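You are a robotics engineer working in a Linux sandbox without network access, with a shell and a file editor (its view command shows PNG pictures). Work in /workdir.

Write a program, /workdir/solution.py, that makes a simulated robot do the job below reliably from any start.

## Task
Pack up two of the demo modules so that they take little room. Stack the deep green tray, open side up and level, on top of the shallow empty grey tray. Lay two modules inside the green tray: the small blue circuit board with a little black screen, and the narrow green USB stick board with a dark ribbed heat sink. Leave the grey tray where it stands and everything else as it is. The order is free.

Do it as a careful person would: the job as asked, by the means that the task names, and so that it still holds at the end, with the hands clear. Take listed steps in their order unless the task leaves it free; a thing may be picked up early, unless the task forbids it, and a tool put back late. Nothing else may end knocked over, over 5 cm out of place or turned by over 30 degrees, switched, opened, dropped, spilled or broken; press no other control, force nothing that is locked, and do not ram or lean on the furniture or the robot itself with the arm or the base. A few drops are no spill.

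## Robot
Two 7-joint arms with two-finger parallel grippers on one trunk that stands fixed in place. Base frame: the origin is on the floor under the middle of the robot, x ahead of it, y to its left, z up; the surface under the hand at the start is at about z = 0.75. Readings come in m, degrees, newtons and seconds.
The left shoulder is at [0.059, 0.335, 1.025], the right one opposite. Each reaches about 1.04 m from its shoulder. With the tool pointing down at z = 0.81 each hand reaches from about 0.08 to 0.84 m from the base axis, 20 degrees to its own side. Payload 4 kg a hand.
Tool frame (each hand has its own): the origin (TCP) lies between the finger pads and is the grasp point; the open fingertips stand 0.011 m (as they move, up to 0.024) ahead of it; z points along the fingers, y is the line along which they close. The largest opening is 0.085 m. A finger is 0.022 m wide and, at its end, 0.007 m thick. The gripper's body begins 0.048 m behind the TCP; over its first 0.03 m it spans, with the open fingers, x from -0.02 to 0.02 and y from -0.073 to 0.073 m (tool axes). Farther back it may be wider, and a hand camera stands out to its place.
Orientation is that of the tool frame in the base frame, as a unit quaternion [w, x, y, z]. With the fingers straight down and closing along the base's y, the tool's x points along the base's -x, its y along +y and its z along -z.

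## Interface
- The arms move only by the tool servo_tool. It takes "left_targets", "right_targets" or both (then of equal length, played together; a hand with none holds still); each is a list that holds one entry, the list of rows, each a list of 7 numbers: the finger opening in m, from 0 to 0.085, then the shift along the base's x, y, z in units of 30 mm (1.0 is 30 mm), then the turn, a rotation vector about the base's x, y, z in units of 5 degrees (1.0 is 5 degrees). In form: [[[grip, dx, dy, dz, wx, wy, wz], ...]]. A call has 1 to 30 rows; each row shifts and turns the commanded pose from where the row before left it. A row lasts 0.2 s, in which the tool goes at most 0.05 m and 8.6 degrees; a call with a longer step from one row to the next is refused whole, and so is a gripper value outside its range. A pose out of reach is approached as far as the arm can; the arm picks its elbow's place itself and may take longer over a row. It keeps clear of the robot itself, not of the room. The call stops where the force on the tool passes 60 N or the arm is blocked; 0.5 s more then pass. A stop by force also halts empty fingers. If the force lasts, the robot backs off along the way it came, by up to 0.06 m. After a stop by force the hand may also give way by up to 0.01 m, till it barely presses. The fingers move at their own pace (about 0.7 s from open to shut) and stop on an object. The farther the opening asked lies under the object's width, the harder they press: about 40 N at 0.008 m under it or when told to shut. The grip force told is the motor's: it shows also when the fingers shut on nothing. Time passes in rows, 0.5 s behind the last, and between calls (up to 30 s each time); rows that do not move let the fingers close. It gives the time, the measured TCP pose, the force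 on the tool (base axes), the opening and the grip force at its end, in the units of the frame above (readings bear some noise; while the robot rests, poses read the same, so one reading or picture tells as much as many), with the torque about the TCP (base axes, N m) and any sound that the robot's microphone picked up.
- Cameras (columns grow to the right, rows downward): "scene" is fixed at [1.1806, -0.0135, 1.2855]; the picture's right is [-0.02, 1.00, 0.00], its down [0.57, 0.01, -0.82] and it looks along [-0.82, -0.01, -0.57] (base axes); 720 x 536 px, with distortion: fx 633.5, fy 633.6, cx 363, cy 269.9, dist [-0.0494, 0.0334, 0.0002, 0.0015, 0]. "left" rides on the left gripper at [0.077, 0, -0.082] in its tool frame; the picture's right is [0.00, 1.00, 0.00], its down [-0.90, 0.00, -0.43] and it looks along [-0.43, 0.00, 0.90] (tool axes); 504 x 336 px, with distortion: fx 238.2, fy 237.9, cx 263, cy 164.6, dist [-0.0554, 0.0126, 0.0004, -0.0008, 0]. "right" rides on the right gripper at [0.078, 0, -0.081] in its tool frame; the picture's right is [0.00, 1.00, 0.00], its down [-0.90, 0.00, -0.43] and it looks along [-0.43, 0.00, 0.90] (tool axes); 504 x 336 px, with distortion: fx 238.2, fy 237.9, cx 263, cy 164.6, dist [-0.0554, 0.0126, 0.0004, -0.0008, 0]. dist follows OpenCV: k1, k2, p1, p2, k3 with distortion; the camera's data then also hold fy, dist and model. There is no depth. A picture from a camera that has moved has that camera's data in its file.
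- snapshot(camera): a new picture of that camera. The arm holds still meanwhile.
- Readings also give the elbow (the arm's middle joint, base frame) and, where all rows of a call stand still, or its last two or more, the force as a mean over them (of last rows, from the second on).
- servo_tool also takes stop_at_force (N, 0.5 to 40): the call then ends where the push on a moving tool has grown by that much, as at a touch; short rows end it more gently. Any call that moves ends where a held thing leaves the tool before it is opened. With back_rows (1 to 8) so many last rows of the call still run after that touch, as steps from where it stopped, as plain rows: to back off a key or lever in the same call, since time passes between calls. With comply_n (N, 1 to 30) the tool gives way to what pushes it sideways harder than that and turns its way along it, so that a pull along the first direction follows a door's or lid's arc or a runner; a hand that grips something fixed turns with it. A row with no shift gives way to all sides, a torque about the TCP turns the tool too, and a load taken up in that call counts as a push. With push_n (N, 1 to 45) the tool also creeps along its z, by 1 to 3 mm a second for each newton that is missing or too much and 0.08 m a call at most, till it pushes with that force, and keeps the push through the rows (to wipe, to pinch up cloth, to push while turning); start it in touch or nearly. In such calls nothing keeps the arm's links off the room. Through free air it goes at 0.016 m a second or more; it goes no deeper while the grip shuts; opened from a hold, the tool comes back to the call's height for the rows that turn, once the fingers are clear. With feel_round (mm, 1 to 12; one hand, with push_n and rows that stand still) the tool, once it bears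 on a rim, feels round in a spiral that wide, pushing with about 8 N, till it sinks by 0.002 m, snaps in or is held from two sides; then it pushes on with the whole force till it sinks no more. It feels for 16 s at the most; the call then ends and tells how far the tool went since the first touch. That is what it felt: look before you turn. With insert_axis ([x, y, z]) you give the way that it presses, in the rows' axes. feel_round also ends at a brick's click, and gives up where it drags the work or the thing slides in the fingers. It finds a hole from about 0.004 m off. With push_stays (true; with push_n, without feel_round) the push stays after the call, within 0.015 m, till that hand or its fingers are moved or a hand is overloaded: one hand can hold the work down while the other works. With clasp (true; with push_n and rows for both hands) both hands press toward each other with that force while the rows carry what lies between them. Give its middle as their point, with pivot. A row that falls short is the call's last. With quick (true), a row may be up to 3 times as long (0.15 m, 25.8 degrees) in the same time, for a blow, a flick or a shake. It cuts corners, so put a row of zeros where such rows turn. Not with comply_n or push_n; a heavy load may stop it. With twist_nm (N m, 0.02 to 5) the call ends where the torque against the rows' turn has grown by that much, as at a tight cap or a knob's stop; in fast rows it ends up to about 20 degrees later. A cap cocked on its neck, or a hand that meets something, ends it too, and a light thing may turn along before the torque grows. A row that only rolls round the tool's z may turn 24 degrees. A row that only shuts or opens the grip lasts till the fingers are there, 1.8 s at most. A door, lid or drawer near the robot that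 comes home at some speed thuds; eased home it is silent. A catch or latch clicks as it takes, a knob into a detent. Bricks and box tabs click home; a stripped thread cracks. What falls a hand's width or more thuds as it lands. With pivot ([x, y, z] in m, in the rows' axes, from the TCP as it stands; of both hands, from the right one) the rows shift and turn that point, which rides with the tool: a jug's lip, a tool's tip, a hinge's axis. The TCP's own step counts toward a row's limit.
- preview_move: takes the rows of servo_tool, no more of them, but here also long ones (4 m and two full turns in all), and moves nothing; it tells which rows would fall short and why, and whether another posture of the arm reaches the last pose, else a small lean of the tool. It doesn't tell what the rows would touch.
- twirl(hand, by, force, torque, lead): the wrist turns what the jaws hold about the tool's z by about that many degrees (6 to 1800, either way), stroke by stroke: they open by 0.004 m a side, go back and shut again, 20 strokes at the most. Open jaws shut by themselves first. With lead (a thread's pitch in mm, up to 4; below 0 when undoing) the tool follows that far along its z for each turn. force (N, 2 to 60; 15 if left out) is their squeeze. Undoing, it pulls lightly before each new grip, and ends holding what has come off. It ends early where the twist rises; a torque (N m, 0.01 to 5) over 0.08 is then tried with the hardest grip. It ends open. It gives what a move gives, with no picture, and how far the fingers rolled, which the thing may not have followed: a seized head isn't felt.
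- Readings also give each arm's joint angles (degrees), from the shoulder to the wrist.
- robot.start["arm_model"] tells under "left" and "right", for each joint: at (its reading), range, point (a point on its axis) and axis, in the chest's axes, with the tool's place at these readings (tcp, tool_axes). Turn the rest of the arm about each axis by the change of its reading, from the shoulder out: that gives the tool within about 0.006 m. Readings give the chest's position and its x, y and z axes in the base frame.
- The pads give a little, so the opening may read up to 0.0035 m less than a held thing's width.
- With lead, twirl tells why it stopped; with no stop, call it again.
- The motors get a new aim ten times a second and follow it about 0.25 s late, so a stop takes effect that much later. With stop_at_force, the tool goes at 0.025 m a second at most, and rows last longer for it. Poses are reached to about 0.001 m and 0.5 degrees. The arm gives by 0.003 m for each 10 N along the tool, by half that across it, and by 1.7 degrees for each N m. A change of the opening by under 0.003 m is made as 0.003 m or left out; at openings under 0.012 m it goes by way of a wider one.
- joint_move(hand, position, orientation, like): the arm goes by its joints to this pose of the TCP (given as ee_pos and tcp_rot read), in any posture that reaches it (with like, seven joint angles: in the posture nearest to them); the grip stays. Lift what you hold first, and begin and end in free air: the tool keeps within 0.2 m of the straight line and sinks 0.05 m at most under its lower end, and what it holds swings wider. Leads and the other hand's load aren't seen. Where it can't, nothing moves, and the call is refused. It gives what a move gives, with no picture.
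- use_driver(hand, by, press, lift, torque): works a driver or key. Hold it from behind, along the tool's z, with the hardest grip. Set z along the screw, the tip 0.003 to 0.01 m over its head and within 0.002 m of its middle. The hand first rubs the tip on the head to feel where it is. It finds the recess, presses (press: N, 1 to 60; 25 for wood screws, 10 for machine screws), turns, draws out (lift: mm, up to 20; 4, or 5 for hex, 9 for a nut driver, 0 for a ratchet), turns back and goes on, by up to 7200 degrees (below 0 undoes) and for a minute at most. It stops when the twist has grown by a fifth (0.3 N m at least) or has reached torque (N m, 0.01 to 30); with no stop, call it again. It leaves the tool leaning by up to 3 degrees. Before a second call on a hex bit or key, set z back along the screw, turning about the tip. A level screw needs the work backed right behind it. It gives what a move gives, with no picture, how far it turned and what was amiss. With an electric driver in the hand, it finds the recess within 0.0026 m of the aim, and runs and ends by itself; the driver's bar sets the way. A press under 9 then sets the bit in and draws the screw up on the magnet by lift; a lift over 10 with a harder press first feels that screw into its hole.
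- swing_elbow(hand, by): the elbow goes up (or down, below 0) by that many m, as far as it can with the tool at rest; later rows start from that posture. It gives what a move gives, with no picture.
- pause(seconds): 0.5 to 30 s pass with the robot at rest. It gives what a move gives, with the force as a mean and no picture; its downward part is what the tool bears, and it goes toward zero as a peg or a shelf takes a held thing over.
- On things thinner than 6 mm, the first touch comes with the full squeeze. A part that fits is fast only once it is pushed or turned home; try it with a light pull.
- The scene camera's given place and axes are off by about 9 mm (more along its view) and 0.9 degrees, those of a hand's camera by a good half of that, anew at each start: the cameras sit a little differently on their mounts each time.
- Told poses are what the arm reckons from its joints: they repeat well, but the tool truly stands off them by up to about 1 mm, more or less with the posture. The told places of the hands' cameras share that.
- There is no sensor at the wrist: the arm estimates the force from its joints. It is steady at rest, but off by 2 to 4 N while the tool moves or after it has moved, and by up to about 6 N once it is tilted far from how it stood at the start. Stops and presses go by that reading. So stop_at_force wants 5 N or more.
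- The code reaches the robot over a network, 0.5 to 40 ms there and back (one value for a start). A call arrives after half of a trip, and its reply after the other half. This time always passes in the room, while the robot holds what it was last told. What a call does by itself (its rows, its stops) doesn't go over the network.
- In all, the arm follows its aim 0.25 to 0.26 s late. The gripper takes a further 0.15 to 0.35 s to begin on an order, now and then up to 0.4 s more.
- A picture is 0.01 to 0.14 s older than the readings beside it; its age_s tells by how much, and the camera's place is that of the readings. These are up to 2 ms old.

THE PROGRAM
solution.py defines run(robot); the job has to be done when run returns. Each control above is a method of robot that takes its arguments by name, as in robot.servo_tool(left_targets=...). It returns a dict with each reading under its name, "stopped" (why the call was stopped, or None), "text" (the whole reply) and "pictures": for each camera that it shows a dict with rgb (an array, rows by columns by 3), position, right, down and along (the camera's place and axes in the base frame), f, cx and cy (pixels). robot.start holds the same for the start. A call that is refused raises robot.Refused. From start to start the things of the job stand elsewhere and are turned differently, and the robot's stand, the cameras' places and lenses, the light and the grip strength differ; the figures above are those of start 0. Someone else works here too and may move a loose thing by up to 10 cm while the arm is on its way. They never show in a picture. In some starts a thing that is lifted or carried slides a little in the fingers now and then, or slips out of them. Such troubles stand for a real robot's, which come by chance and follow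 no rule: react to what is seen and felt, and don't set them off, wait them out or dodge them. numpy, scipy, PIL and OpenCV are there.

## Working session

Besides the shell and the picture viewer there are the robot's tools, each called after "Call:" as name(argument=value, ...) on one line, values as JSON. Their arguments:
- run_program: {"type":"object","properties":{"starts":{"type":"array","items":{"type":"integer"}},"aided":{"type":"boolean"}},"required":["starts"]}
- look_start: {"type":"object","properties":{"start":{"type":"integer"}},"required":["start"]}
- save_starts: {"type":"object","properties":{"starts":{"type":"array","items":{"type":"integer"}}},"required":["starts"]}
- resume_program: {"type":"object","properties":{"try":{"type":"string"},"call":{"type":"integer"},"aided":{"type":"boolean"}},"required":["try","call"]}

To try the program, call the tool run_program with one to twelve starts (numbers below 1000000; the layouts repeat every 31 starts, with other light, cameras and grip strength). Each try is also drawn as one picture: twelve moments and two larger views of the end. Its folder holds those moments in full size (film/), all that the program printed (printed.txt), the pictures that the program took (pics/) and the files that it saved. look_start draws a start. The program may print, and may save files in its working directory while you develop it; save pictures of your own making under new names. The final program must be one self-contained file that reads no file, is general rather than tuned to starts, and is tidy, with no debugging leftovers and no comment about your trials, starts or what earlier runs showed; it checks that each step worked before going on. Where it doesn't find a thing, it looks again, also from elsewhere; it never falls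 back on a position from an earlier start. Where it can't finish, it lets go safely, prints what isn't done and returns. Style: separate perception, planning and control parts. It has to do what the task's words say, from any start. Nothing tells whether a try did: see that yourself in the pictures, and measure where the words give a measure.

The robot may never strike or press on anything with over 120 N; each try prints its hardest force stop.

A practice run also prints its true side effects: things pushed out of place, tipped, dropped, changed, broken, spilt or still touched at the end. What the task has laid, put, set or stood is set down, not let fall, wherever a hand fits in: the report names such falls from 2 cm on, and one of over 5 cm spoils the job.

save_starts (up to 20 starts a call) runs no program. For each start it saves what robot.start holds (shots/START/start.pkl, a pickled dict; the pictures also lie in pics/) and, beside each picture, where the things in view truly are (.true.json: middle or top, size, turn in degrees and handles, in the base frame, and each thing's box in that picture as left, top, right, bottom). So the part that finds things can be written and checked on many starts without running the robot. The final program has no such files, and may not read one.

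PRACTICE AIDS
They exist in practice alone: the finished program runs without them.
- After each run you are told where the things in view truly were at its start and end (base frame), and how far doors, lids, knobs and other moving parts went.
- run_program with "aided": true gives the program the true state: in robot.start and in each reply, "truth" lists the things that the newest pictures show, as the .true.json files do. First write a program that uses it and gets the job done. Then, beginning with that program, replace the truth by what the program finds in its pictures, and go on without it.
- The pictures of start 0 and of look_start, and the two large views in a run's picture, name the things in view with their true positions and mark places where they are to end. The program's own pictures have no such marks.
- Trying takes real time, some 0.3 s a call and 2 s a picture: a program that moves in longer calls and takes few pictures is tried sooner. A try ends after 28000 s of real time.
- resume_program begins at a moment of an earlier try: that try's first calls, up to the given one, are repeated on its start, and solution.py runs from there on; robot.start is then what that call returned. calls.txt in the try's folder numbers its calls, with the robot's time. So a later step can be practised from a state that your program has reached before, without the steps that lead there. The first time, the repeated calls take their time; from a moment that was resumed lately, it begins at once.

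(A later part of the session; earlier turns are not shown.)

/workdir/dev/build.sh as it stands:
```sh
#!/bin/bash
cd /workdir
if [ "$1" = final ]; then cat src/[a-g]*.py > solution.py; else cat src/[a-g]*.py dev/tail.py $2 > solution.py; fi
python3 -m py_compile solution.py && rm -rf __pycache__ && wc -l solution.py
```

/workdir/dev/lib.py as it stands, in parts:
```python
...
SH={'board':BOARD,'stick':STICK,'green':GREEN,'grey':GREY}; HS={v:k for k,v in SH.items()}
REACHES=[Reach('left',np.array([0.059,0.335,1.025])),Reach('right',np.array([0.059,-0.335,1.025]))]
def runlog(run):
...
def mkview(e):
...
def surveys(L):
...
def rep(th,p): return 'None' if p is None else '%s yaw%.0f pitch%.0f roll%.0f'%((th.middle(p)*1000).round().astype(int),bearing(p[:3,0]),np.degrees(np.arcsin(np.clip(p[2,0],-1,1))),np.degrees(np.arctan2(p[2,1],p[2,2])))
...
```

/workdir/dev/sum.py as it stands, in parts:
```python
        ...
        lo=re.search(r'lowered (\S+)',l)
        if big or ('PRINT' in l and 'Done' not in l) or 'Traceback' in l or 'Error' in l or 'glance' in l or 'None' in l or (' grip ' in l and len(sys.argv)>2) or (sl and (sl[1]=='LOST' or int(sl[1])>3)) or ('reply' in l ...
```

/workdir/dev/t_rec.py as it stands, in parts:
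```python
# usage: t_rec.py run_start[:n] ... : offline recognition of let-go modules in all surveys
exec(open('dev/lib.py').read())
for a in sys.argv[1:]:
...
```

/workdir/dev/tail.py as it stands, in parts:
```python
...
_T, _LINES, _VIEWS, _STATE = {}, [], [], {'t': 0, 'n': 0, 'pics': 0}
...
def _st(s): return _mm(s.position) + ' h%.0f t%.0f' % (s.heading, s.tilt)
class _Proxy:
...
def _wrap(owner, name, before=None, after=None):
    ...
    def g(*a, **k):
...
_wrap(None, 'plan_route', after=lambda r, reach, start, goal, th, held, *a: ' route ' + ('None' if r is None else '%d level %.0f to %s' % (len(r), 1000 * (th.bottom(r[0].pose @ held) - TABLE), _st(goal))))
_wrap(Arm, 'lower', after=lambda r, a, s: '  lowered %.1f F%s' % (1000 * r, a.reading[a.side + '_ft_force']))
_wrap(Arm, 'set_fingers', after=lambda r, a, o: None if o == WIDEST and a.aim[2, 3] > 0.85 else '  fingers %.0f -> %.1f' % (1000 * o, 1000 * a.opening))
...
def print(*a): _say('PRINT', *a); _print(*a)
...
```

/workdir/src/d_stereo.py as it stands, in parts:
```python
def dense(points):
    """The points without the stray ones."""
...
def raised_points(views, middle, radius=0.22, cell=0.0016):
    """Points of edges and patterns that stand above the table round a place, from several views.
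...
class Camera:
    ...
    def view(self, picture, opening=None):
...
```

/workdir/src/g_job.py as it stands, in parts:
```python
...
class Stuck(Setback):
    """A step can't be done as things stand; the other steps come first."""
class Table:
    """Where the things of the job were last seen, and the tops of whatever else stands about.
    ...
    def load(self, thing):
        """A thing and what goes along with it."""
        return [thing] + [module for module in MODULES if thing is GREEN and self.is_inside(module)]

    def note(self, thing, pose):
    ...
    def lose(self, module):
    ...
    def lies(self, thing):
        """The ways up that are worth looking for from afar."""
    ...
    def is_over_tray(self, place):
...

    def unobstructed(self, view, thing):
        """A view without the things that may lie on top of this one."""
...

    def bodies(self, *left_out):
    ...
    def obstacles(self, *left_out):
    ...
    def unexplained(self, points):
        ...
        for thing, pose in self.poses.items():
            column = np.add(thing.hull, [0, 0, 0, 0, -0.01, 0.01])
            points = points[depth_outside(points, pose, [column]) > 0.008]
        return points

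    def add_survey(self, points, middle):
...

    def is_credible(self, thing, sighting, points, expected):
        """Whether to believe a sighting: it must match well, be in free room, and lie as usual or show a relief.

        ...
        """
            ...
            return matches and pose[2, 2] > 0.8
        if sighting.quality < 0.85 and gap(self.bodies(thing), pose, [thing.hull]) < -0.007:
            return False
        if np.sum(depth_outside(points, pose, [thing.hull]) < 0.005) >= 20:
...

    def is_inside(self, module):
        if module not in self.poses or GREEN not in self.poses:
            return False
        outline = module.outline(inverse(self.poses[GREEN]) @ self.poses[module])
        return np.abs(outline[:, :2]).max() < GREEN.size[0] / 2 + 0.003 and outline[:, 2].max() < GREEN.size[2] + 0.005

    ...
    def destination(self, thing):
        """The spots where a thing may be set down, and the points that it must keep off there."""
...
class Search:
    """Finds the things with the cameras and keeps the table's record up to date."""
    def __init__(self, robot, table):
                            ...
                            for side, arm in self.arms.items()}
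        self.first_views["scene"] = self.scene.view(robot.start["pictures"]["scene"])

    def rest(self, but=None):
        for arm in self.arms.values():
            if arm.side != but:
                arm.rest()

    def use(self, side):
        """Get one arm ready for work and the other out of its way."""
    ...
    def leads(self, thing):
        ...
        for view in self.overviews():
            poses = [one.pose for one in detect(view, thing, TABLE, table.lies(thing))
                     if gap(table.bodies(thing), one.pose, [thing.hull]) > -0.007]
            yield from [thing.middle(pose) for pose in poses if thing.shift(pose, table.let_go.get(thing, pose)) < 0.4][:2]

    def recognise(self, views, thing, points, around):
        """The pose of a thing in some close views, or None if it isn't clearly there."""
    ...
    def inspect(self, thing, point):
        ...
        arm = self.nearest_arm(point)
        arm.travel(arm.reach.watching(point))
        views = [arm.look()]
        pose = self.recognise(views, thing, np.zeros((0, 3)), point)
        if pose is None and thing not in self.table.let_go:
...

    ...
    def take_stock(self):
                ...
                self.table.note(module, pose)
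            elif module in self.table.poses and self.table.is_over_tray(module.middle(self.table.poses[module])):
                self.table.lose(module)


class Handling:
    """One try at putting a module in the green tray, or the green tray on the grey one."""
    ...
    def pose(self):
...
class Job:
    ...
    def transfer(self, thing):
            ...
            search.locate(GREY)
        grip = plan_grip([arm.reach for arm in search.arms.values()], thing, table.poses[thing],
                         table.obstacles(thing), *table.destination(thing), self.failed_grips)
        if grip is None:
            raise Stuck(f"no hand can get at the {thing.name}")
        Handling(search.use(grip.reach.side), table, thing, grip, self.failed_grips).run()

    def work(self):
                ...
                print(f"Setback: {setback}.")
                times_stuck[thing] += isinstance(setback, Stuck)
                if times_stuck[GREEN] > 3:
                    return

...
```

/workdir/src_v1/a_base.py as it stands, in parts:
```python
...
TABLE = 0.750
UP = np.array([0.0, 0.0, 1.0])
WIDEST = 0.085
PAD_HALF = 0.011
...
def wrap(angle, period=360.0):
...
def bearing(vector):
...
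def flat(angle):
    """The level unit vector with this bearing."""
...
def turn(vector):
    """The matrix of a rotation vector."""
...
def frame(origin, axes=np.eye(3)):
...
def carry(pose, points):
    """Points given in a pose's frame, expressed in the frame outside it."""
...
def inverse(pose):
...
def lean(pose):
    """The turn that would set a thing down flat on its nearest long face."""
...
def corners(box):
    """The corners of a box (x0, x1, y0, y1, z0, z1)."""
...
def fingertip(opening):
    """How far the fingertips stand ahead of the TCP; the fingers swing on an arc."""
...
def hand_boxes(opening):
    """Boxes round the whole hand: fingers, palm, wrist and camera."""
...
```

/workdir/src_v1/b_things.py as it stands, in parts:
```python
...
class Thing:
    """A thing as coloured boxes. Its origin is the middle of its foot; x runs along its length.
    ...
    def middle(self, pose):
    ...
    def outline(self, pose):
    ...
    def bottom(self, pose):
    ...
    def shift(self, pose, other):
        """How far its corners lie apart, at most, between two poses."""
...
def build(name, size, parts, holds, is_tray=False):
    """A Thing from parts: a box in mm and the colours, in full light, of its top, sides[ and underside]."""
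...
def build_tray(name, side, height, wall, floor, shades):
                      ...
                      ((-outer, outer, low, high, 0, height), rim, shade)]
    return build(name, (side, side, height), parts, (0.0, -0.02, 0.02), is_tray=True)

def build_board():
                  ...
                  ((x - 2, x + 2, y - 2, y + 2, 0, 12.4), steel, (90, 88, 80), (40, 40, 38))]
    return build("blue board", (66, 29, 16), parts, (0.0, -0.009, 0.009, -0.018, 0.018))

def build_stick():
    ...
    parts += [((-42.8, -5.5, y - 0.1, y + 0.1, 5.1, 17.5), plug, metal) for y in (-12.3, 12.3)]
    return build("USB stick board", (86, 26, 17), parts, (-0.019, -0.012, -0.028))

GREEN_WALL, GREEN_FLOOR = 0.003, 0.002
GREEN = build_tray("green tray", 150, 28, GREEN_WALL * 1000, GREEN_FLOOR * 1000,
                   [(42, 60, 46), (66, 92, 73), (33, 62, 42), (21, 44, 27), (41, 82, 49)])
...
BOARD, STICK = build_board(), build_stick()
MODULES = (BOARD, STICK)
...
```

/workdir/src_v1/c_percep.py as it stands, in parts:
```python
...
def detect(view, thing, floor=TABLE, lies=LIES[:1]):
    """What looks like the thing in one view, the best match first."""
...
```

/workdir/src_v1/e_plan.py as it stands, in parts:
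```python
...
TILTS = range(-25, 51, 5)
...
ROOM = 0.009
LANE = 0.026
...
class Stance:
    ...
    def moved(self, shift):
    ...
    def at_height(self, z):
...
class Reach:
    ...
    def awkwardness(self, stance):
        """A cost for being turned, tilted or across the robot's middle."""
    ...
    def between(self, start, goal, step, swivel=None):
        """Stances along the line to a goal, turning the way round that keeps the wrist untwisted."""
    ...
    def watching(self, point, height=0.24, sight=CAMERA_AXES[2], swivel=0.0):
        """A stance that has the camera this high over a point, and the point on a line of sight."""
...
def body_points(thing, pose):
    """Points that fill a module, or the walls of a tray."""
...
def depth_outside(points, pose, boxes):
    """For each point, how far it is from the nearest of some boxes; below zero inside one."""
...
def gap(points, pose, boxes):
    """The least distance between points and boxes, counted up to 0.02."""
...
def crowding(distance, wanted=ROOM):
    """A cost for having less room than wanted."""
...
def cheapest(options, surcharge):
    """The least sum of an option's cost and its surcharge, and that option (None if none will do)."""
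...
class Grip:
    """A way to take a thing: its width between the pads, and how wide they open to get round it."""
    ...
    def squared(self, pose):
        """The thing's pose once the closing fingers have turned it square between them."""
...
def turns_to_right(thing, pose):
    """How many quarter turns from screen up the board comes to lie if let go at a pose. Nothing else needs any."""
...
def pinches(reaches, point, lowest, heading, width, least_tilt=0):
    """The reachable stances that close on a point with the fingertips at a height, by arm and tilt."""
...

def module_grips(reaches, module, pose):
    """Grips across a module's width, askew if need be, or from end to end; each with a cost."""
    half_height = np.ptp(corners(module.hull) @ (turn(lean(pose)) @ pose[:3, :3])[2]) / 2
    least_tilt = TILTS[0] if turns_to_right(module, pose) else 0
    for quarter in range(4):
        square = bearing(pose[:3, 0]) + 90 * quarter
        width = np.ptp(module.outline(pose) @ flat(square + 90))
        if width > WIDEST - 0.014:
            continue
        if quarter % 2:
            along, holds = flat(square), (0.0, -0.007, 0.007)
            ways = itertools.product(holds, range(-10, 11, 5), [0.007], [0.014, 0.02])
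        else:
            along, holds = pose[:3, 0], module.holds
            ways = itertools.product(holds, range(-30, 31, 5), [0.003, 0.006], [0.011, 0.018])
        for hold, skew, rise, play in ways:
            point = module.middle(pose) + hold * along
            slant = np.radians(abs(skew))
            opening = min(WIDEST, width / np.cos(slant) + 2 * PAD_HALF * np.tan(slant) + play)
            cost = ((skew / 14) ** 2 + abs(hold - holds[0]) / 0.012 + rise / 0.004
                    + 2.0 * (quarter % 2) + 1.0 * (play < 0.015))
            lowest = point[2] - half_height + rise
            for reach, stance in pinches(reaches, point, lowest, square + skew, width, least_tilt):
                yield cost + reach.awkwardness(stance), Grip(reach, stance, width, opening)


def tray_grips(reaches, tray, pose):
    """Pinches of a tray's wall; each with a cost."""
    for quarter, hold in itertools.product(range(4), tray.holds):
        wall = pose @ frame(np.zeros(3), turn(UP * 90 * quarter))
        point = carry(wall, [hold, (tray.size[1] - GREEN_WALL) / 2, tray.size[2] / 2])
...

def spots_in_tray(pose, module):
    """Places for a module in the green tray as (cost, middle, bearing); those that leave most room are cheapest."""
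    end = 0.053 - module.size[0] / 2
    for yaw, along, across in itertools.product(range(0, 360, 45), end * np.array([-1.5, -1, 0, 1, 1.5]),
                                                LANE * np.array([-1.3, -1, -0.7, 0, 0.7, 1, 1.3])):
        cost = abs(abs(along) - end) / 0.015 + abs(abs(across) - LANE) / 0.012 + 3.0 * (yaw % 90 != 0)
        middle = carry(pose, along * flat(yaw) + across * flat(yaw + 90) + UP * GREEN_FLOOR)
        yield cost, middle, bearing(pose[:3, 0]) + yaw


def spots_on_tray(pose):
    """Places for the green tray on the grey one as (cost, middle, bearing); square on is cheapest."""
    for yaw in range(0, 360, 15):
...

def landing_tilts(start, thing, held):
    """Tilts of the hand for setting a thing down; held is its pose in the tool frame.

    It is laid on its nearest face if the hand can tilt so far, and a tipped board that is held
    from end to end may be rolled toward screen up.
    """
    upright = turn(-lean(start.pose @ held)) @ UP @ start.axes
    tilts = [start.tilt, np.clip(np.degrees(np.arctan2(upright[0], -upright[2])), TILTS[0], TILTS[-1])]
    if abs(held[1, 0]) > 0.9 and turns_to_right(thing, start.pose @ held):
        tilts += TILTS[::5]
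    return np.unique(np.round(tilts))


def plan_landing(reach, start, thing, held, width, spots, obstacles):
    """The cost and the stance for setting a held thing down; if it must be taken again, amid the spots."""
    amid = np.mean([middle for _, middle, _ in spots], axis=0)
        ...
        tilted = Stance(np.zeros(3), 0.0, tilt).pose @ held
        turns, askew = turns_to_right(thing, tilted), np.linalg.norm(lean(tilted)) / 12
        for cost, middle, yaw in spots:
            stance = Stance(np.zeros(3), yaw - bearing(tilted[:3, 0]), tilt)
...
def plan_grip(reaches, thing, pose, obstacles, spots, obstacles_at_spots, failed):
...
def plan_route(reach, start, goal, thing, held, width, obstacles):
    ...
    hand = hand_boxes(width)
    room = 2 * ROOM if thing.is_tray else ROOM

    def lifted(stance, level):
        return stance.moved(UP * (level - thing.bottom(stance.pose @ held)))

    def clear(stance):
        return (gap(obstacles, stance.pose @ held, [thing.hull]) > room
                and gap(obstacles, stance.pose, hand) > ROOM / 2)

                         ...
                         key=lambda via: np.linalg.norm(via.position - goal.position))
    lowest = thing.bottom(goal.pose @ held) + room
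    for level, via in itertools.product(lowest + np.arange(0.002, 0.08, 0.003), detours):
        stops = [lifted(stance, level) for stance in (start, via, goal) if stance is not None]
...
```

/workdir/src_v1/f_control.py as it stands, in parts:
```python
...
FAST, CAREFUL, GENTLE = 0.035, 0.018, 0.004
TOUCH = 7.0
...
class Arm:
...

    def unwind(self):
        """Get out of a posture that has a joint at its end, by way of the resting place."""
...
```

```bash
cd /workdir && python3 - <<'E'
def sub(f,a,b,n=1):
    s=open(f).read(); assert s.count(a)>=1,(f,a); open(f,'w').write(s.replace(a,b,n))
f='src/g_job.py'
sub(f,'''        if sighting.quality < 0.85 and gap(self.bodies(thing), pose, [thing.hull]) < -0.007:
''','''        if not self.has_room(thing, pose):
''')
sub(f,'''    def is_credible(''','''    def has_room(self, thing, pose):
        return np.sum(depth_outside(self.bodies(thing), pose, [thing.hull]) < -0.004) < 30

    def is_credible(''')
sub(f,'''            poses = [one.pose for one in detect(view, thing, TABLE, table.lies(thing))
                     if gap(table.bodies(thing), one.pose, [thing.hull]) > -0.007]
            yield from [thing.middle(pose) for pose in poses if thing.shift(pose, table.let_go.get(thing, pose)) < 0.4][:2]
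''','''            poses = [one.pose for one in detect(view, thing, TABLE, table.lies(thing))]
            yield from [thing.middle(pose) for pose in poses if table.has_room(thing, pose)
                        and thing.shift(pose, table.let_go.get(thing, pose)) < 0.4][:2]
''')
sub(f,'''        return [thing] + [module for module in MODULES if thing is GREEN and self.is_inside(module)]
''','''        return [thing] + [module for module in MODULES if thing is GREEN and self.is_aboard(module)]
''')
sub(f,'''    def unobstructed(''','''    def is_aboard(self, module):
        return module in self.poses and self.is_over_tray(module.middle(self.poses[module]))

    def unobstructed(''')
sub(f,'''            elif module in self.table.poses and self.table.is_over_tray(module.middle(self.table.poses[module])):
''','''            elif self.table.is_aboard(module):
''')
sub(f,'''        if module not in self.poses or GREEN not in self.poses:
            return False
        outline''','''        if not self.is_aboard(module):
            return False
        outline''')
sub(f,'''            column = np.add(thing.hull, [0, 0, 0, 0, -0.01, 0.01])
            points = points[depth_outside(points, pose, [column]) > 0.008]
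        return points
''','''            column = np.add(thing.hull, [0, 0, 0, 0, -0.01, 0.07 if thing is GREEN else 0.01])
            points = points[depth_outside(points, pose, [column]) > 0.008]
        return dense(points)
''')
sub('src/b_things.py','(-0.019, -0.012, -0.028))','(-0.019, -0.012, -0.028, 0.016))')
f='src/e_plan.py'
s=open(f).read()
a=s.index('def module_grips('); b=s.index('def tray_grips')
s=s[:a]+'''def module_grips(reaches, module, pose):
    """Grips across a module's width, askew if need be, or from end to end; each with a cost."""
    half_height = np.ptp(corners(module.hull) @ (turn(lean(pose)) @ pose[:3, :3])[2]) / 2
    on_end = abs(pose[2, 0]) > 0.9
    least_tilt = TILTS[0] if turns_to_right(module, pose) or abs(pose[2, 0]) > 0.3 else 0
    for quarter in range(0, 4, 2 if on_end else 1):
        square = bearing(pose[:3, 2 if on_end else 0]) + 90 * quarter
        width = np.ptp(module.outline(pose) @ flat(square + 90))
        if width > WIDEST - 0.014:
            continue
        if quarter % 2:
            along, holds = flat(square), (0.0, -0.007, 0.007)
            ways = itertools.product(holds, range(-10, 11, 5), [0.007], [0.014, 0.02])
        else:
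            along, holds = pose[:3, 0], module.holds
            ways = itertools.product(holds, range(-30, 31, 5), [-0.005, 0.003, 0.006], [0.011, 0.018])
        for hold, skew, rise, play in ways:
            point = module.middle(pose) + hold * along
            lowest = point[2] - half_height + rise
            if lowest < module.bottom(pose) + 0.002 or hold > module.thin_from and rise > 0:
                continue
            slant = np.radians(abs(skew))
            opening = min(WIDEST, width / np.cos(slant) + 2 * PAD_HALF * np.tan(slant) + play)
            cost = ((skew / 14) ** 2 + abs(hold - holds[0]) / 0.012 + abs(rise) / 0.004
                    + 2.0 * (quarter % 2) + 1.0 * (play < 0.015))
            for reach, stance in pinches(reaches, point, lowest, square + skew, width, least_tilt):
                yield cost + reach.awkwardness(stance), Grip(reach, stance, width, opening)


'''+s[b:]
open(f,'w').write(s)
E
grep -n "holds" src/*.py
```

```text
src/b_things.py:6:    holds lists the places along x where the fingers may take it, the best one first.
src/b_things.py:13:    holds: tuple
src/b_things.py:39:def build(name, size, parts, holds, is_tray=False):
src/b_things.py:42:                 np.array([(part[1], part[2], part[-1]) for part in parts], np.float32), is_tray, holds)
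src/e_plan.py:216:            along, holds = flat(square), (0.0, -0.007, 0.007)
src/e_plan.py:217:            ways = itertools.product(holds, range(-10, 11, 5), [0.007], [0.014, 0.02])
src/e_plan.py:219:            along, holds = pose[:3, 0], module.holds
src/e_plan.py:220:            ways = itertools.product(holds, range(-30, 31, 5), [-0.005, 0.003, 0.006], [0.011, 0.018])
src/e_plan.py:228:            cost = ((skew / 14) ** 2 + abs(hold - holds[0]) / 0.012 + abs(rise) / 0.004
src/e_plan.py:236:    for quarter, hold in itertools.product(range(4), tray.holds):
```

```bash
cd /workdir && python3 - <<'E'
def sub(f,a,b,n=1):
    s=open(f).read(); assert s.count(a)>=1,(f,a); open(f,'w').write(s.replace(a,b,n))
f='src/b_things.py'
sub(f,"    holds lists the places along x where the fingers may take it, the best one first.\n","    holds lists the places, from its middle, where the fingers may take a module; the first is best.\n")
sub(f,"    holds: tuple\n","    holds: np.ndarray\n")
sub(f,'''def build(name, size, parts, holds, is_tray=False):
    """A Thing from parts: a box in mm and the colours, in full light, of its top, sides[ and underside]."""
    return Thing(name, np.array(size) / 1000, np.array([part[0] for part in parts], np.float32) / 1000,
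                 np.array([(part[1], part[2], part[-1]) for part in parts], np.float32), is_tray, holds)
''','''def build(name, size, parts, holds=(), is_tray=False):
    """A Thing from measures in mm. A part is a box and the colours of its top, sides and, maybe, underside."""
    boxes = np.array([part[0] for part in parts], np.float32)
    colours = np.array([(part[1], part[2], part[-1]) for part in parts], np.float32)
    return Thing(name, np.array(size) / 1000, boxes / 1000, colours, is_tray, np.array(holds) / 1000)
''')
sub(f,"parts, (0.0, -0.02, 0.02), is_tray=True)","parts, is_tray=True)")
sub(f,"parts, (0.0, -0.009, 0.009, -0.018, 0.018))","parts, [(x, 0, 0) for x in (0, -9, 9, -18, 18)])")
sub(f,"parts, (-0.019, -0.012, -0.028, 0.016))","parts, [(-19, 0, 0), (-12, 0, 0), (-28, 0, 0), (16, 0, -4.5)])")
f='src/e_plan.py'
sub(f,'''            along, holds = flat(square), (0.0, -0.007, 0.007)
''','''            holds = np.outer([0.0, -0.007, 0.007], flat(square))
''')
sub(f,'''            along, holds = pose[:3, 0], module.holds
            ways = itertools.product(holds, range(-30, 31, 5), [-0.005, 0.003, 0.006], [0.011, 0.018])
''','''            holds = module.holds @ pose[:3, :3].T
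            ways = itertools.product(holds, range(-30, 31, 5), [0.003, 0.006], [0.011, 0.018])
''')
sub(f,"module.middle(pose) + hold * along","module.middle(pose) + hold")
sub(f," + 0.002 or hold > module.thin_from and rise > 0:"," + 0.002:")
sub(f,"abs(hold - holds[0]) / 0.012 + abs(rise) / 0.004","np.linalg.norm(hold - holds[0]) / 0.012 + rise / 0.004")
sub(f,"itertools.product(range(4), tray.holds)","itertools.product(range(4), (0.0, -0.02, 0.02))")
s=open(f).read()
a=s.index('def spots_in_tray('); b=s.index('def spots_on_tray')
s=s[:a]+'''def spots_in_tray(pose, module):
    """Places for a module in the green tray as (cost, middle, bearing); those that leave most room are cheapest."""
    end = 0.053 - module.size[0] / 2
    alongs = [0.0] + [side * (end + more) for side in (-1, 1) for more in (0.0, 0.007, 0.014)]
    for yaw, along, across in itertools.product(range(0, 360, 45), alongs,
                                                LANE * np.array([-1.3, -1, -0.7, 0, 0.7, 1, 1.3])):
        cost = abs(abs(along) - end) / 0.015 + abs(abs(across) - LANE) / 0.012 + 3.0 * (yaw % 90 != 0)
        middle = carry(pose, along * flat(yaw) + across * flat(yaw + 90) + UP * GREEN_FLOOR)
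        yield cost, middle, bearing(pose[:3, 0]) + yaw


'''+s[b:]
a=s.index('def landing_tilts('); b=s.index('def plan_landing')
s=s[:a]+'''def landing_tilts(start, thing, held):
    """Tilts of the hand for setting a thing down; held is its pose in the tool frame.

    It is laid on a long face as far as the hand can tilt, and a tipped board that is held from
    end to end may be rolled toward screen up.
    """
    faces = np.concatenate([held[:3, 1:3].T, -held[:3, 1:3].T])
    levelling = [np.degrees(np.arctan2(x, -z)) for x, y, z in faces if abs(y) < 0.75]
    tilts = [start.tilt] + [tilt for tilt in levelling if abs(tilt - start.tilt) < (55 if abs(held[1, 0]) > 0.9 else 125)]
    if abs(held[1, 0]) > 0.9 and turns_to_right(thing, start.pose @ held):
        tilts += TILTS[::5]
    return np.unique(np.round(np.clip(tilts, TILTS[0], TILTS[-1])))


'''+s[b:]
open(f,'w').write(s)
sub(f,"np.linalg.norm(lean(tilted)) / 12\n","np.sum((lean(tilted) / 12) ** 2)\n")
E
grep -n "def plan_landing" -A22 src/e_plan.py; cat dev/t_right.py | head -40
```

```text
280:def plan_landing(reach, start, thing, held, width, spots, obstacles):
281-    """The cost and the stance for setting a held thing down; if it must be taken again, amid the spots."""
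282-    amid = np.mean([middle for _, middle, _ in spots], axis=0)
283-    options = []
284-    for tilt in landing_tilts(start, thing, held):
285-        tilted = Stance(np.zeros(3), 0.0, tilt).pose @ held
286-        turns, askew = turns_to_right(thing, tilted), np.sum((lean(tilted) / 12) ** 2)
287-        for cost, middle, yaw in spots:
288-            stance = Stance(np.zeros(3), yaw - bearing(tilted[:3, 0]), tilt)
289-            pose = stance.pose @ held
290-            stance = stance.moved(thing.standing(middle, middle[2], pose[:3, :3])[:3, 3] - pose[:3, 3])
291-            if reach.allows(stance):
292-                cost = 40 * turns + np.linalg.norm(middle - amid) / 0.005 if turns else cost
293-                effort = abs(wrap(stance.heading - start.heading)) / 90
294-                effort += np.linalg.norm(stance.position - start.position) / 0.15
295-                options.append((cost + askew + effort + reach.awkwardness(stance), stance))
296-    hand = hand_boxes(release_opening(width))
297-    return cheapest(options, lambda stance: crowding(gap(obstacles, stance.pose, hand))
298-                    + crowding(gap(obstacles, stance.pose @ held, [thing.hull])))
299-
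300-
301-def plan_grip(reaches, thing, pose, obstacles, spots, obstacles_at_spots, failed):
302-    """The best grip that also lets the thing be set down on one of the spots, or None."""
exec(open('dev/pl.py').read())
st=pickle.load(open('shots/0/start.pkl','rb'))
R=[Reach(h,np.add(st['arm_model'][h]['point'][1],st['chest position'])) for h in ('left','right')]
rng=np.random.default_rng(int(sys.argv[1]))
for k in range(int(sys.argv[2])):
    tb=Table(); tb.poses[GREEN]=frame([rng.uniform(.5,.75),rng.uniform(-.14,.1),TABLE],turn(UP*rng.uniform(0,90)))
    while 1:
        pl=carry(tb.poses[GREEN],[*rng.uniform(-.11,.11,2),0]); 
        p=BOARD.standing(pl,tb.floors_at(BOARD,pl)[0],turn(UP*rng.uniform(0,360))@LIES[1+k%3])
        if gap(tb.bodies(),p,[BOARD.hull])>0: break
    tb.poses[BOARD]=p; out=['in' if tb.is_inside(BOARD) else 'out','%d'%turns_to_right(BOARD,p)]
    for step in range(5):
        t0=time.time(); p=tb.poses[BOARD]
        g=plan_grip(R,BOARD,p,tb.obstacles(BOARD),*tb.destination(BOARD),[])
        if g is None: out.append('NONE'); break
        held=inverse(g.stance.pose)@g.squared(p)
        c,l=plan_landing(g.reach,g.stance,BOARD,held,g.width,*tb.destination(BOARD))
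        c2,l2=plan_landing(g.reach,l.moved(UP*.035),BOARD,held,g.width,*tb.destination(BOARD))
        r=plan_route(g.reach,g.stance,l,BOARD,held,g.width,tb.obstacles(BOARD))
        q=l.pose@held; n=turns_to_right(BOARD,q)
        ax=turn(alignment(q[:3,2:3].T,UP))@q[:3,:3] if n==0 else turn(lean(q))@q[:3,:3]
        tb.poses[BOARD]=BOARD.standing(BOARD.middle(q),TABLE+.002,ax)
        out.append('| %s w%.0f t%d>%d>%d sw%.0f>%.0f c%.0f r%s n%d %.0fs'%(g.reach.side[0],g.width*1000,g.stance.tilt,l.tilt,l2.tilt,g.reach.swivel(g.stance),g.reach.swivel(l),c,r and '%.0f'%((BOARD.bottom(r[0].pose@held)-TABLE)*1000),n,time.time()-t0))
        if tb.is_laid(BOARD): break
    print(k,*out,flush=True)
```

```bash
cd /workdir && python3 - <<'E'
def sub(f,a,b,n=1):
    s=open(f).read(); assert s.count(a)>=1,(f,a); open(f,'w').write(s.replace(a,b,n))
f='src/e_plan.py'
s=open(f).read()
a=s.index('def landing_tilts('); b=s.index('def plan_landing')
s=s[:a]+'''def landing_tilts(start, thing, held):
    """Tilts of the hand for setting a thing down; held is its pose in the tool frame.

    It is laid on its nearest face if the hand can tilt so far. What stands on end may be laid
    either way, and a tipped board that is held from end to end may be rolled toward screen up.
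    """
    pose = start.pose @ held
    upright = turn(-lean(pose)) @ UP @ start.axes
    tilts = [start.tilt, np.clip(np.degrees(np.arctan2(upright[0], -upright[2])), TILTS[0], TILTS[-1])]
    if abs(pose[2, 0]) > 0.7 or abs(held[1, 0]) > 0.9 and turns_to_right(thing, pose):
        tilts += TILTS[::5]
    return np.unique(np.round(tilts))


'''+s[b:]
s+='''

def plan_drag(reaches, module, pose, obstacles, target):
    """An arm and two stances for drawing a module into the open, toward a target, with the shut fingertips."""
    def hindrance(shift):
        near = depth_outside(obstacles, frame(shift) @ pose, [module.hull]) < 0.012
        return near.sum() / 50 + np.linalg.norm(module.middle(pose) + shift - target) / 0.01

    shift = min((0.03 * flat(angle) for angle in range(0, 360, 15)), key=hindrance)
    point, own = module.middle(pose) + pose[:3, :3] @ module.holds[0], body_points(module, pose)
    top = own[np.linalg.norm((own - point)[:, :2], axis=1) < PAD_HALF, 2].max()
    options = [(reach.awkwardness(stance) + stance.tilt / 10, (reach, stance, stance.moved(shift)))
               for heading in range(0, 360, 15) for reach, stance in pinches(reaches, point, top, heading, 0.0)]
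    return cheapest(options, lambda drag: crowding(gap(obstacles, drag[1].pose, hand_boxes(0.0))))[1]
'''
open(f,'w').write(s)
sub(f,'''    room = 2 * ROOM if thing.is_tray else ROOM

''','''    room = 2 * ROOM if thing.is_tray else ROOM
    lowest = thing.bottom(goal.pose @ held) + room

''')
sub(f,'''        return (gap(obstacles, stance.pose @ held, [thing.hull]) > room
''','''        pose = stance.pose @ held
        return (thing.bottom(pose) > lowest - ROOM / 2 and gap(obstacles, pose, [thing.hull]) > room
''')
sub(f,'''    lowest = thing.bottom(goal.pose @ held) + room
    for level''','''    for level''')
f='src/f_control.py'
sub(f,'''    def unwind(''','''    def drag(self, start, goal):
        """Bear lightly on a thing with the shut fingertips and draw it along."""
        self.travel(start.at_height(max(TABLE + 0.11, start.position[2] + 0.02)))
        self.set_fingers(0.0)
        self.move(start.moved(UP * 0.01), step=CAREFUL)
        if self.lower(start.moved(-UP * 0.012)) > 0.002:
            path = self.reach.between(self.stance, goal.at_height(self.aim[2, 3]), GENTLE)
            self.play([stance.pose for stance in path], push_n=TOUCH)
            self.aim = self.measured()
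        self.rise()
        self.aim = self.measured()

    def unwind(''')
f='src/g_job.py'
sub(f,'''        grip = plan_grip([arm.reach for arm in search.arms.values()], thing, table.poses[thing],
                         table.obstacles(thing), *table.destination(thing), self.failed_grips)
        if grip is None:
            raise Stuck(f"no hand can get at the {thing.name}")
        Handling(search.use(grip.reach.side), table, thing, grip, self.failed_grips).run()
''','''        scene = [arm.reach for arm in search.arms.values()], thing, table.poses[thing], table.obstacles(thing)
        grip = plan_grip(*scene, *table.destination(thing), self.failed_grips)
        if grip is not None:
            return Handling(search.use(grip.reach.side), table, thing, grip, self.failed_grips).run()
        drag = thing in MODULES and table.is_aboard(thing) and plan_drag(*scene, GREEN.middle(table.poses[GREEN]))
        if not drag:
            raise Stuck(f"no hand can get at the {thing.name}")
        table.lose(thing)
        search.use(drag[0].side).drag(*drag[1:])
''')
sub(f,'''                times_stuck[thing] += isinstance(setback, Stuck)
''','''                if isinstance(setback, Stuck):
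                    times_stuck[thing] += 1
                    self.search.start_afresh()
''')
sub(f,'''        self.first_views["scene"] = self.scene.view(robot.start["pictures"]["scene"])
''','''        self.first_views["scene"] = self.scene.view(robot.start["pictures"]["scene"])
        self.swivel = 0

    def start_afresh(self):
        """Forget what was seen standing about, and look from another side from now on."""
        self.table.clutter = self.table.clutter[:0]
        self.swivel = wrap(self.swivel + 30, 90)
''')
sub(f,'''        arm.travel(arm.reach.watching(point))
        views = [arm.look()]
''','''        arm.travel(arm.reach.watching(point, swivel=self.swivel))
        views = [arm.look()]
''')
sub(f,'''                arm.travel(arm.reach.watching(point))
''','''                arm.travel(arm.reach.watching(point, swivel=self.swivel))
''')
E
cat > dev/t_plan2.py <<'E'
# offline: recognise the module in a survey, then plan grip, landing, route or drag
exec(open('dev/lib.py').read())
for a in sys.argv[1:]:
    run,n,name=a.split(':'); L=runlog(run); g=min(surveys(L),key=lambda g:abs(g[-1]['n']-int(n))); th=SH[name]
    V=[mkview(e) for e in g]; mid=V[0].at_height(np.array([263.,165.]),TABLE+0.01); P=raised_points(V,mid)
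    S=Search.__new__(Search); S.table=T=Table(); T.poses={SH[k]:p for k,p in g[0]['poses'].items() if SH[k] is not th}
    T.let_go[th]=frame([*mid[:2]+0.05,0.8]); p=S.recognise(V,th,P,mid); print(a,rep(th,p))
    if p is None: continue
    T.poses[th]=p; T.add_survey(P,mid); t0=time.time()
    gr=plan_grip(REACHES,th,p,T.obstacles(th),*T.destination(th),[])
    st=lambda s:'%s h%.0f t%.0f'%((s.position*1000).round().astype(int),s.heading,s.tilt)
    if gr is None:
        d=plan_drag(REACHES,th,p,T.obstacles(th),GREEN.middle(T.poses[GREEN])); print('   drag',d and (d[0].side,st(d[1]),st(d[2])),'%.0fs'%(time.time()-t0)); continue
    held=inverse(gr.stance.pose)@gr.squared(p); c,l=plan_landing(gr.reach,gr.stance,th,held,gr.width,*T.destination(th))
    r=plan_route(gr.reach,gr.stance,l,th,held,gr.width,T.obstacles(th))
    print('   grip',gr.reach.side,st(gr.stance),'w%.0f'%(gr.width*1000),'tip in thing',(carry(inverse(p),carry(gr.stance.pose,[0,0,fingertip(gr.width)]))*1000).round(),'land %.1f'%c,st(l),rep(th,l.pose@held),'route',r and (len(r),round(1000*(th.bottom(r[0].pose@held)-TABLE))),'%.0fs'%(time.time()-t0),flush=True)
E
(python3 dev/t_plan2.py 17_2:196:stick 17_4:159:stick 17_4:274:stick 17_4:412:stick > /tmp/a.txt 2>&1 &  python3 dev/t_plan2.py 17_7:246:stick 17_6:159:stick 17_5:296:stick 17_7:72:board > /tmp/b.txt 2>&1; wait); cat /tmp/a.txt /tmp/b.txt
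```

```text
17_2:196:stick [590 -17 795] yaw93 pitch90 roll174
   grip right [591  -7 832] h83 t-20 w26 tip in thing [14. -0.  7.] land 7.9 [ 570 -138  796] h118 t50 [ 555 -110  775] yaw-62 pitch20 roll-180 route (2, 43) 36s
17_4:159:stick [619  75 778] yaw95 pitch37 roll-0
   grip left [618  85 805] h275 t-25 w26 tip in thing [19.  0.  1.] land 2.7 [552 -29 777] h365 t12 [576 -27 761] yaw-175 pitch0 roll0 route (3, 28) 16s
17_4:274:stick [635  73 782] yaw64 pitch40 roll5
   grip left [644  92 809] h244 t25 w27 tip in thing [12.  0.  6.] land 6.6 [546 -30 788] h365 t50 [577 -26 772] yaw-175 pitch15 roll-0 route (3, 28) 40s
17_4:412:stick [ 779 -240  790] yaw60 pitch27 roll3
   grip right [ 785 -229  817] h60 t15 w27 tip in thing [18. -0.  3.] land 8.2 [ 742 -323  818] h344 t15 [ 730 -320  791] yaw-16 pitch27 roll-0 route (2, 40) 20s
17_7:246:stick [633  90 776] yaw1 pitch19 roll4
   drag ('left', '[616  90 806] h0 t0', '[590  75 806] h0 t0') 13s
17_6:159:stick [679 170 781] yaw72 pitch26 roll-13
   grip left [688 190 808] h62 t-20 w29 tip in thing [14. -0.  7.] land 6.4 [652 119 801] h38 t-25 [630 108 776] yaw38 pitch22 roll0 route (2, 22) 46s
17_5:296:stick [670 261 758] yaw90 pitch0 roll0
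   grip left [670 242 777] h270 t0 w26 tip in thing [-19.   0.   3.] land 10.4 [614  44 779] h352 t0 [595  47 760] yaw172 pitch0 roll0 route (2, 37) 37s
17_7:72:board [703  54 771] yaw-170 pitch26 roll-1
   grip left [703  54 790] h10 t0 w29 tip in thing [-2.  0.  3.] land 2.3 [616  46 777] h366 t26 [624  47 760] yaw-174 pitch-0 roll0 route (3, 37) 1s
```

```bash
cd /workdir && sed -i 's|np.sum((lean(tilted) / 12) \*\* 2)|np.sum((lean(tilted) / 8) ** 2)|' src/e_plan.py && cat > dev/x_drag.py <<'E'

_wrap(None, 'plan_drag', after=lambda d, *a: ' drag ' + ('None' if d is None else '%s %s -> %s' % (d[0].side, _st(d[1]), _st(d[2]))))
_pg = plan_grip
_todo = {BOARD: 1, STICK: 2}
def plan_grip(reaches, thing, *a):
    if thing in MODULES and _STATE['job'].table.is_inside(thing) and _todo[thing] > 0:
        _todo[thing] -= 1
        return None
    return _pg(reaches, thing, *a)
_laid = Table.is_laid
Table.is_laid = lambda t, m: _laid(t, m) and _todo[m] == 0
E
sed -i "s|^_wrap(Arm, 'lower'|_wrap(None, 'plan_drag', after=lambda d, *a: ' DRAG ' + ('None' if d is None else '%s %s -> %s' % (d[0].side, _st(d[1]), _st(d[2]))))\n&|" dev/tail.py; sed -i '/plan_drag/d' dev/x_drag.py; sed -i "s/or 'glance' in l/or 'glance' in l or 'DRAG' in l/" dev/sum.py; dev/build.sh dev dev/x_drag.py
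```

```text
1739 solution.py
```

Call:
run_program(starts=[9], aided=true)

```text
start 9: the program ran to its end; ended at 606 s after 365 calls; force stops 0; side effects: none; picture: runs/018_start9/film.png
truly, at the start (base frame, m): green dice tray middle [0.689, -0.037, 0.764], turned -30.0 degrees; grey plate tray middle [0.687, -0.46, 0.756], turned 9.0 degrees; blue signer board middle [0.895, 0.012, 0.759], turned -151.0 degrees; green dice tray top [0.689, -0.037, 0.752], turned 60.0 degrees; green stick miner middle [0.719, 0.158, 0.758], turned 0.0 degrees
truly, at the end (base frame, m): green dice tray middle [0.685, -0.457, 0.776], turned -83.0 degrees; blue signer board middle [0.683, -0.456, 0.772], turned -172.0 degrees; green dice tray top [0.685, -0.457, 0.764], turned 7.0 degrees; green stick miner middle [0.728, 0.253, 0.758], turned -9.0 degrees
truly, parts that move: wallet down key slides from 0 (shut) to 1 (open) mm: -0 at the start, -0 to -0 on the way, -0 at the end; wallet ok key slides from 0 (shut) to 1 (open) mm: -0 at the start, -0 to -0 on the way, -0 at the end; cased miner fan turns from 0 (shut) to 360 (open) degrees: 0 at the start, 0 to 0 on the way, 0 at the end; touchscreen wallet side button slides from 0 (shut) to 0 (open) mm: -0 at the start, -0 to -0 on the way, -0 at the end; wallet on key slides from 0 (shut) to 1 (open) mm: -0 at the start, -0 to -0 on the way, -0 at the end; wallet f key slides from 0 (shut) to 1 (open) mm: -0 at the start, -0 to -0 on the way, -0 at the end; signer select button slides from 0 (shut) to 0 (open) mm: -0 at the start, -0 to -0 on the way, -0 at the end; cased miner reset button slides from 0 (shut) to 1 (open) mm: -0 at the start, -0 to -0 on the way, -0 at the end
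Setback: the USB stick board is not where it was.
Setback: the USB stick board is not where it was.
Setback: the USB stick board is not where it was.
Setback: the USB stick board is not where it was.
Setback: the USB stick board is not where it was.
Setback: the USB stick board is not where it was.
Setback: the arm fell short.
Not done: the USB stick board is not in the green tray.
```

```bash
cd /workdir && awk '$1>=50' runs/018_start9/log.txt | cut -c1-160 | grep -v "measure 1\|measure 6 green\|measure 6 board" | head -120
```

```text
 61  74.5    measure 6 stick q0.78 s0.77 (718 156 758) y90 l0 E(-1 -2 0)-0 T90
 61  74.5    measure 6 stick q0.78 s0.77 (718 156 758) y90 l0 E(-1 -2 0)-0 T90
 61  74.5 TRANSFER board
 61  74.5  inspect board (710 -26 760)
 73  85.4  DRAG right (709 -27 793) h30 t5 -> (683 -42 793) h30 t5 
 76  91.1   fingers 0 -> 0.0 
 78  94.4    reply stopped in row 6 (right hand): the force on the tool changed by as much as was asked; the commanded pose now lies on the row's line, as far a
 78  94.4   lowered 11.8 F[-2.1, -0.7, 0.6] 
 80  98.0  inspect green (688 -37 764)
 93 105.9    measure 6 stick q0.78 s0.77 (718 156 758) y90 l0 E(-1 -2 0)-0 T90
 93 105.9    measure 6 stick q0.78 s0.77 (718 156 758) y90 l0 E(-1 -2 0)-0 T90
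 93 105.9 TRANSFER stick
 93 105.9  inspect stick (718 156 758)
 96 119.4  calibrate 2 True (-4 -2 -0) 
108 126.3    measure 6 stick q0.94 s0.85 (719 158 758) y90 l0 E(0 0 0)0 T90
108 126.3  grip left (719 139 777) h270 t0 w26 o44 sq0 gap20 [31s]
111 160.2    fit confirm stick q0.72 s0.81 d2 (719 156 758) y90 l0 E(-0 -2 0)0 T90
113 161.5    fit confirm stick q-21.49 s0.81 d23 (721 135 758) y87 l0 E(-7 -118 0)6 T90
113 161.5 PRINT Setback: the USB stick board is not where it was.
113 161.5  inspect green (688 -37 764)
126 171.2    measure 6 stick q0.71 s0.75 (726 249 758) y81 l0 E(-2 -4 0)-0 T90
126 171.2 TRANSFER stick
126 171.2  inspect stick (719 156 758)
140 185.2    measure 6 stick q0.93 s0.85 (727 253 758) y81 l0 E(-1 -0 0)0 T90
140 185.2  grip left (725 234 777) h261 t0 w26 o44 sq0 gap20 [27s]
143 218.0    fit confirm stick q0.75 s0.81 d2 (727 252 758) y81 l0 E(-1 -1 0)0 T90
145 219.4    fit confirm stick q0.64 s0.79 d0 (727 251 758) y81 l0 E(-1 -2 0)0 T90
147 222.3   lowered 0.6 F[-0.1, -0.5, 1.2] 
148 222.3    fit confirm stick q0.41 s0.77 d1 (726 251 758) y82 l0 E(-2 -2 0)1 T90
148 222.3 PRINT Setback: the USB stick board is not where it was.
148 222.3  inspect green (688 -38 764)
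161 232.5    measure 6 stick q0.72 s0.75 (726 249 758) y81 l0 E(-2 -4 0)0 T90
161 232.5    measure 6 stick q0.72 s0.75 (726 249 758) y81 l0 E(-2 -4 0)0 T90
161 232.5 TRANSFER stick
161 232.5  inspect stick (726 249 758)
173 245.2    measure 6 stick q0.93 s0.85 (727 253 758) y81 l0 E(-1 0 0)0 T90
173 245.2  grip left (725 234 777) h261 t0 w26 o44 sq0 gap20 [27s]
176 277.6    fit confirm stick q0.75 s0.81 d2 (727 252 758) y82 l0 E(-1 -1 0)1 T90
178 278.9    fit confirm stick q0.63 s0.79 d0 (727 251 759) y82 l0 E(-1 -2 1)1 T90
180 281.8   lowered 0.2 F[-0.4, 1.1, 0.5] 
181 281.8    fit confirm stick q0.43 s0.77 d1 (726 250 759) y82 l0 E(-2 -3 1)1 T90
181 281.8 PRINT Setback: the USB stick board is not where it was.
181 281.8  inspect green (688 -38 764)
194 292.2    measure 6 stick q0.71 s0.75 (726 249 758) y81 l0 E(-2 -4 0)0 T90
194 292.2    measure 6 stick q0.71 s0.75 (726 249 758) y81 l0 E(-2 -4 0)-0 T90
194 292.2 TRANSFER stick
194 292.2  inspect stick (726 249 758)
206 305.9    measure 6 stick q0.93 s0.86 (728 253 758) y81 l0 E(-0 0 0)0 T90
206 305.9  grip left (725 234 777) h261 t0 w26 o44 sq0 gap20 [38s]
209 340.3    fit confirm stick q0.72 s0.81 d2 (727 251 758) y81 l0 E(-1 -2 0)0 T90
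211 341.7    fit confirm stick q0.61 s0.79 d0 (727 251 758) y81 l0 E(-1 -2 0)0 T90
213 344.6   lowered 0.4 F[0.6, -0.3, 0.1] 
214 344.6    fit confirm stick q0.45 s0.77 d1 (726 251 758) y82 l0 E(-2 -2 0)1 T90
214 344.6 PRINT Setback: the USB stick board is not where it was.
214 344.6  inspect green (688 -38 764)
227 355.1    measure 6 stick q0.72 s0.75 (726 249 758) y81 l0 E(-2 -4 0)0 T90
227 355.1    measure 6 stick q0.72 s0.75 (726 249 758) y81 l0 E(-2 -4 0)0 T90
227 355.1 TRANSFER stick
227 355.1  inspect stick (726 249 758)
239 368.9    measure 6 stick q0.93 s0.86 (727 253 758) y81 l0 E(-1 0 0)0 T90
239 368.9  grip left (725 234 777) h261 t0 w26 o44 sq0 gap20 [38s]
242 403.1    fit confirm stick q0.73 s0.81 d2 (727 251 758) y81 l0 E(-1 -2 0)0 T90
244 404.5    fit confirm stick q0.63 s0.78 d0 (727 251 758) y81 l0 E(-1 -2 0)0 T90
246 407.4   lowered 0.2 F[0.6, -0.7, 0.1] 
247 407.4    fit confirm stick q0.46 s0.77 d1 (726 251 758) y82 l0 E(-2 -2 0)1 T90
247 407.4 PRINT Setback: the USB stick board is not where it was.
247 407.4  inspect green (688 -38 764)
260 417.9    measure 6 stick q0.71 s0.75 (726 249 758) y81 l0 E(-2 -4 0)0 T90
260 417.9    measure 6 stick q0.71 s0.75 (726 249 758) y81 l0 E(-2 -4 0)0 T90
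260 417.9 TRANSFER stick
260 417.9  inspect stick (726 249 758)
272 433.5    measure 6 stick q0.93 s0.86 (727 253 758) y81 l0 E(-1 0 0)0 T90
272 433.5  grip left (725 234 777) h261 t0 w26 o44 sq0 gap20 [38s]
275 467.7    fit confirm stick q0.74 s0.81 d2 (727 252 758) y81 l0 E(-1 -1 0)0 T90
277 469.1    fit confirm stick q0.64 s0.79 d0 (727 251 758) y81 l0 E(-1 -2 0)0 T90
279 472.1   lowered -0.2 F[0.6, -0.3, -0.8] 
280 472.1    fit confirm stick q0.44 s0.77 d1 (726 251 758) y82 l0 E(-2 -2 0)1 T90
280 472.1 PRINT Setback: the USB stick board is not where it was.
280 472.1  inspect green (688 -38 764)
293 482.6    measure 6 stick q0.71 s0.75 (726 249 758) y81 l0 E(-2 -4 0)0 T90
293 482.6    measure 6 stick q0.71 s0.75 (726 249 758) y81 l0 E(-2 -4 0)0 T90
293 482.6 TRANSFER stick
293 482.6  inspect stick (726 249 758)
305 497.5    measure 6 stick q0.93 s0.86 (728 253 758) y81 l0 E(-0 0 0)0 T90
305 497.5  grip left (725 234 777) h261 t0 w26 o44 sq0 gap20 [36s]
306 530.8 PRINT Setback: the arm fell short.
306 530.8  inspect green (688 -38 764)
318 539.4    measure 6 stick q0.72 s0.75 (726 249 758) y81 l0 E(-2 -4 0)0 T90
318 539.4    measure 6 stick q0.72 s0.75 (726 249 758) y81 l0 E(-2 -4 0)0 T90
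318 539.4 TRANSFER green
318 539.4  inspect grey (679 -468 756)
331 561.5    measure 6 grey q0.90 s1.00 (686 -459 756) y10 l0 E(-1 1 0)1 T0
331 561.5  grip right (624 -1 781) h60 t0 w3 o25 sq0 gap20 
334 569.6    fit confirm green q0.97 s0.74 d3 (690 -36 764) y60 l0 E(1 1 -0)0 T0
336 570.8    fit confirm green q0.96 s0.57 d1 (691 -36 764) y60 l0 E(2 1 -0)0 T0
338 574.4   lowered -0.5 F[-0.9, -1.1, 1.1] 
339 574.4    fit confirm green q0.94 s0.29 d2 (691 -36 764) y61 l0 E(2 1 -0)1 T0
341 576.6   fingers 0 -> 2.0 
342 576.6    fit close green q0.95 s0.26 d9 (697 -37 764) y63 l0 E(6 1 -0)3 T0
342 576.6  route 2 level 32 to (674 -383 793) h7 t0 
344 577.9    slide green 0 (696 -37 796) y63 l0 E(5 1 1)3 T1
344 577.9    fit bring grey q0.00 s0.00 d0 (686 -459 756) y10 l0 E(-1 1 0)1 T0
344 577.9    fit bring grey q0.00 s0.00 d0 (686 -459 756) y10 l0 E(-1 1 0)1 T0
344 577.9  route 2 level 32 to (674 -383 794) h7 t0 
346 583.6    slide green 1 (689 -460 795) y10 l0 E(4 -3 0)3 T1
346 583.6    fit bring grey q0.00 s0.00 d0 (686 -459 756) y10 l0 E(-1 1 0)1 T0
346 583.6    fit bring grey q0.00 s0.00 d0 (686 -459 756) y10 l0 E(-1 1 0)1 T0
348 586.3   lowered 1.3 F[-1.6, -0.6, 0.9] 
351 589.0   fingers 22 -> 22.0 
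352 590.5  inspect green (688 -460 776)
365 605.5 PRINT Not done: the USB stick board is not in the green tray.
365 605.5 END pics 158
```

```bash
cd /workdir && cat dev/v_fit.py; python3 dev/vl.py 18_9 3 1.0 128p 143p 145p 148p 148 111p
```

```text
exec(open('dev/vl.py').read().split("if __name__")[0])
def show(v,th,pose,size=290,text=''):
    p=Patch(v,th,pose,1)
    pl=(v.project(carry(pose,p.points))-p.origin)/p.step; ij=np.round(pl).astype(int)
    im=p.image.copy(); ex=p.image.copy()
    ex[ij[:,1],ij[:,0]]=np.exp(p.expected@np.linalg.inv(TINT))-20
    def f(a):
        k=size/max(a.shape[:2]); a=cv2.resize((255*(a.clip(0,255)/255)**0.8).astype(np.uint8)[...,::-1],None,fx=k,fy=k,interpolation=cv2.INTER_CUBIC); o=np.zeros((size,size,3),np.uint8); o[:a.shape[0],:a.shape[1]]=a[:size,:size]; return o
    o=np.vstack([f(im),f(ex)]); cv2.putText(o,text,(2,14),0,0.5,(0,0,255),1); return o
```

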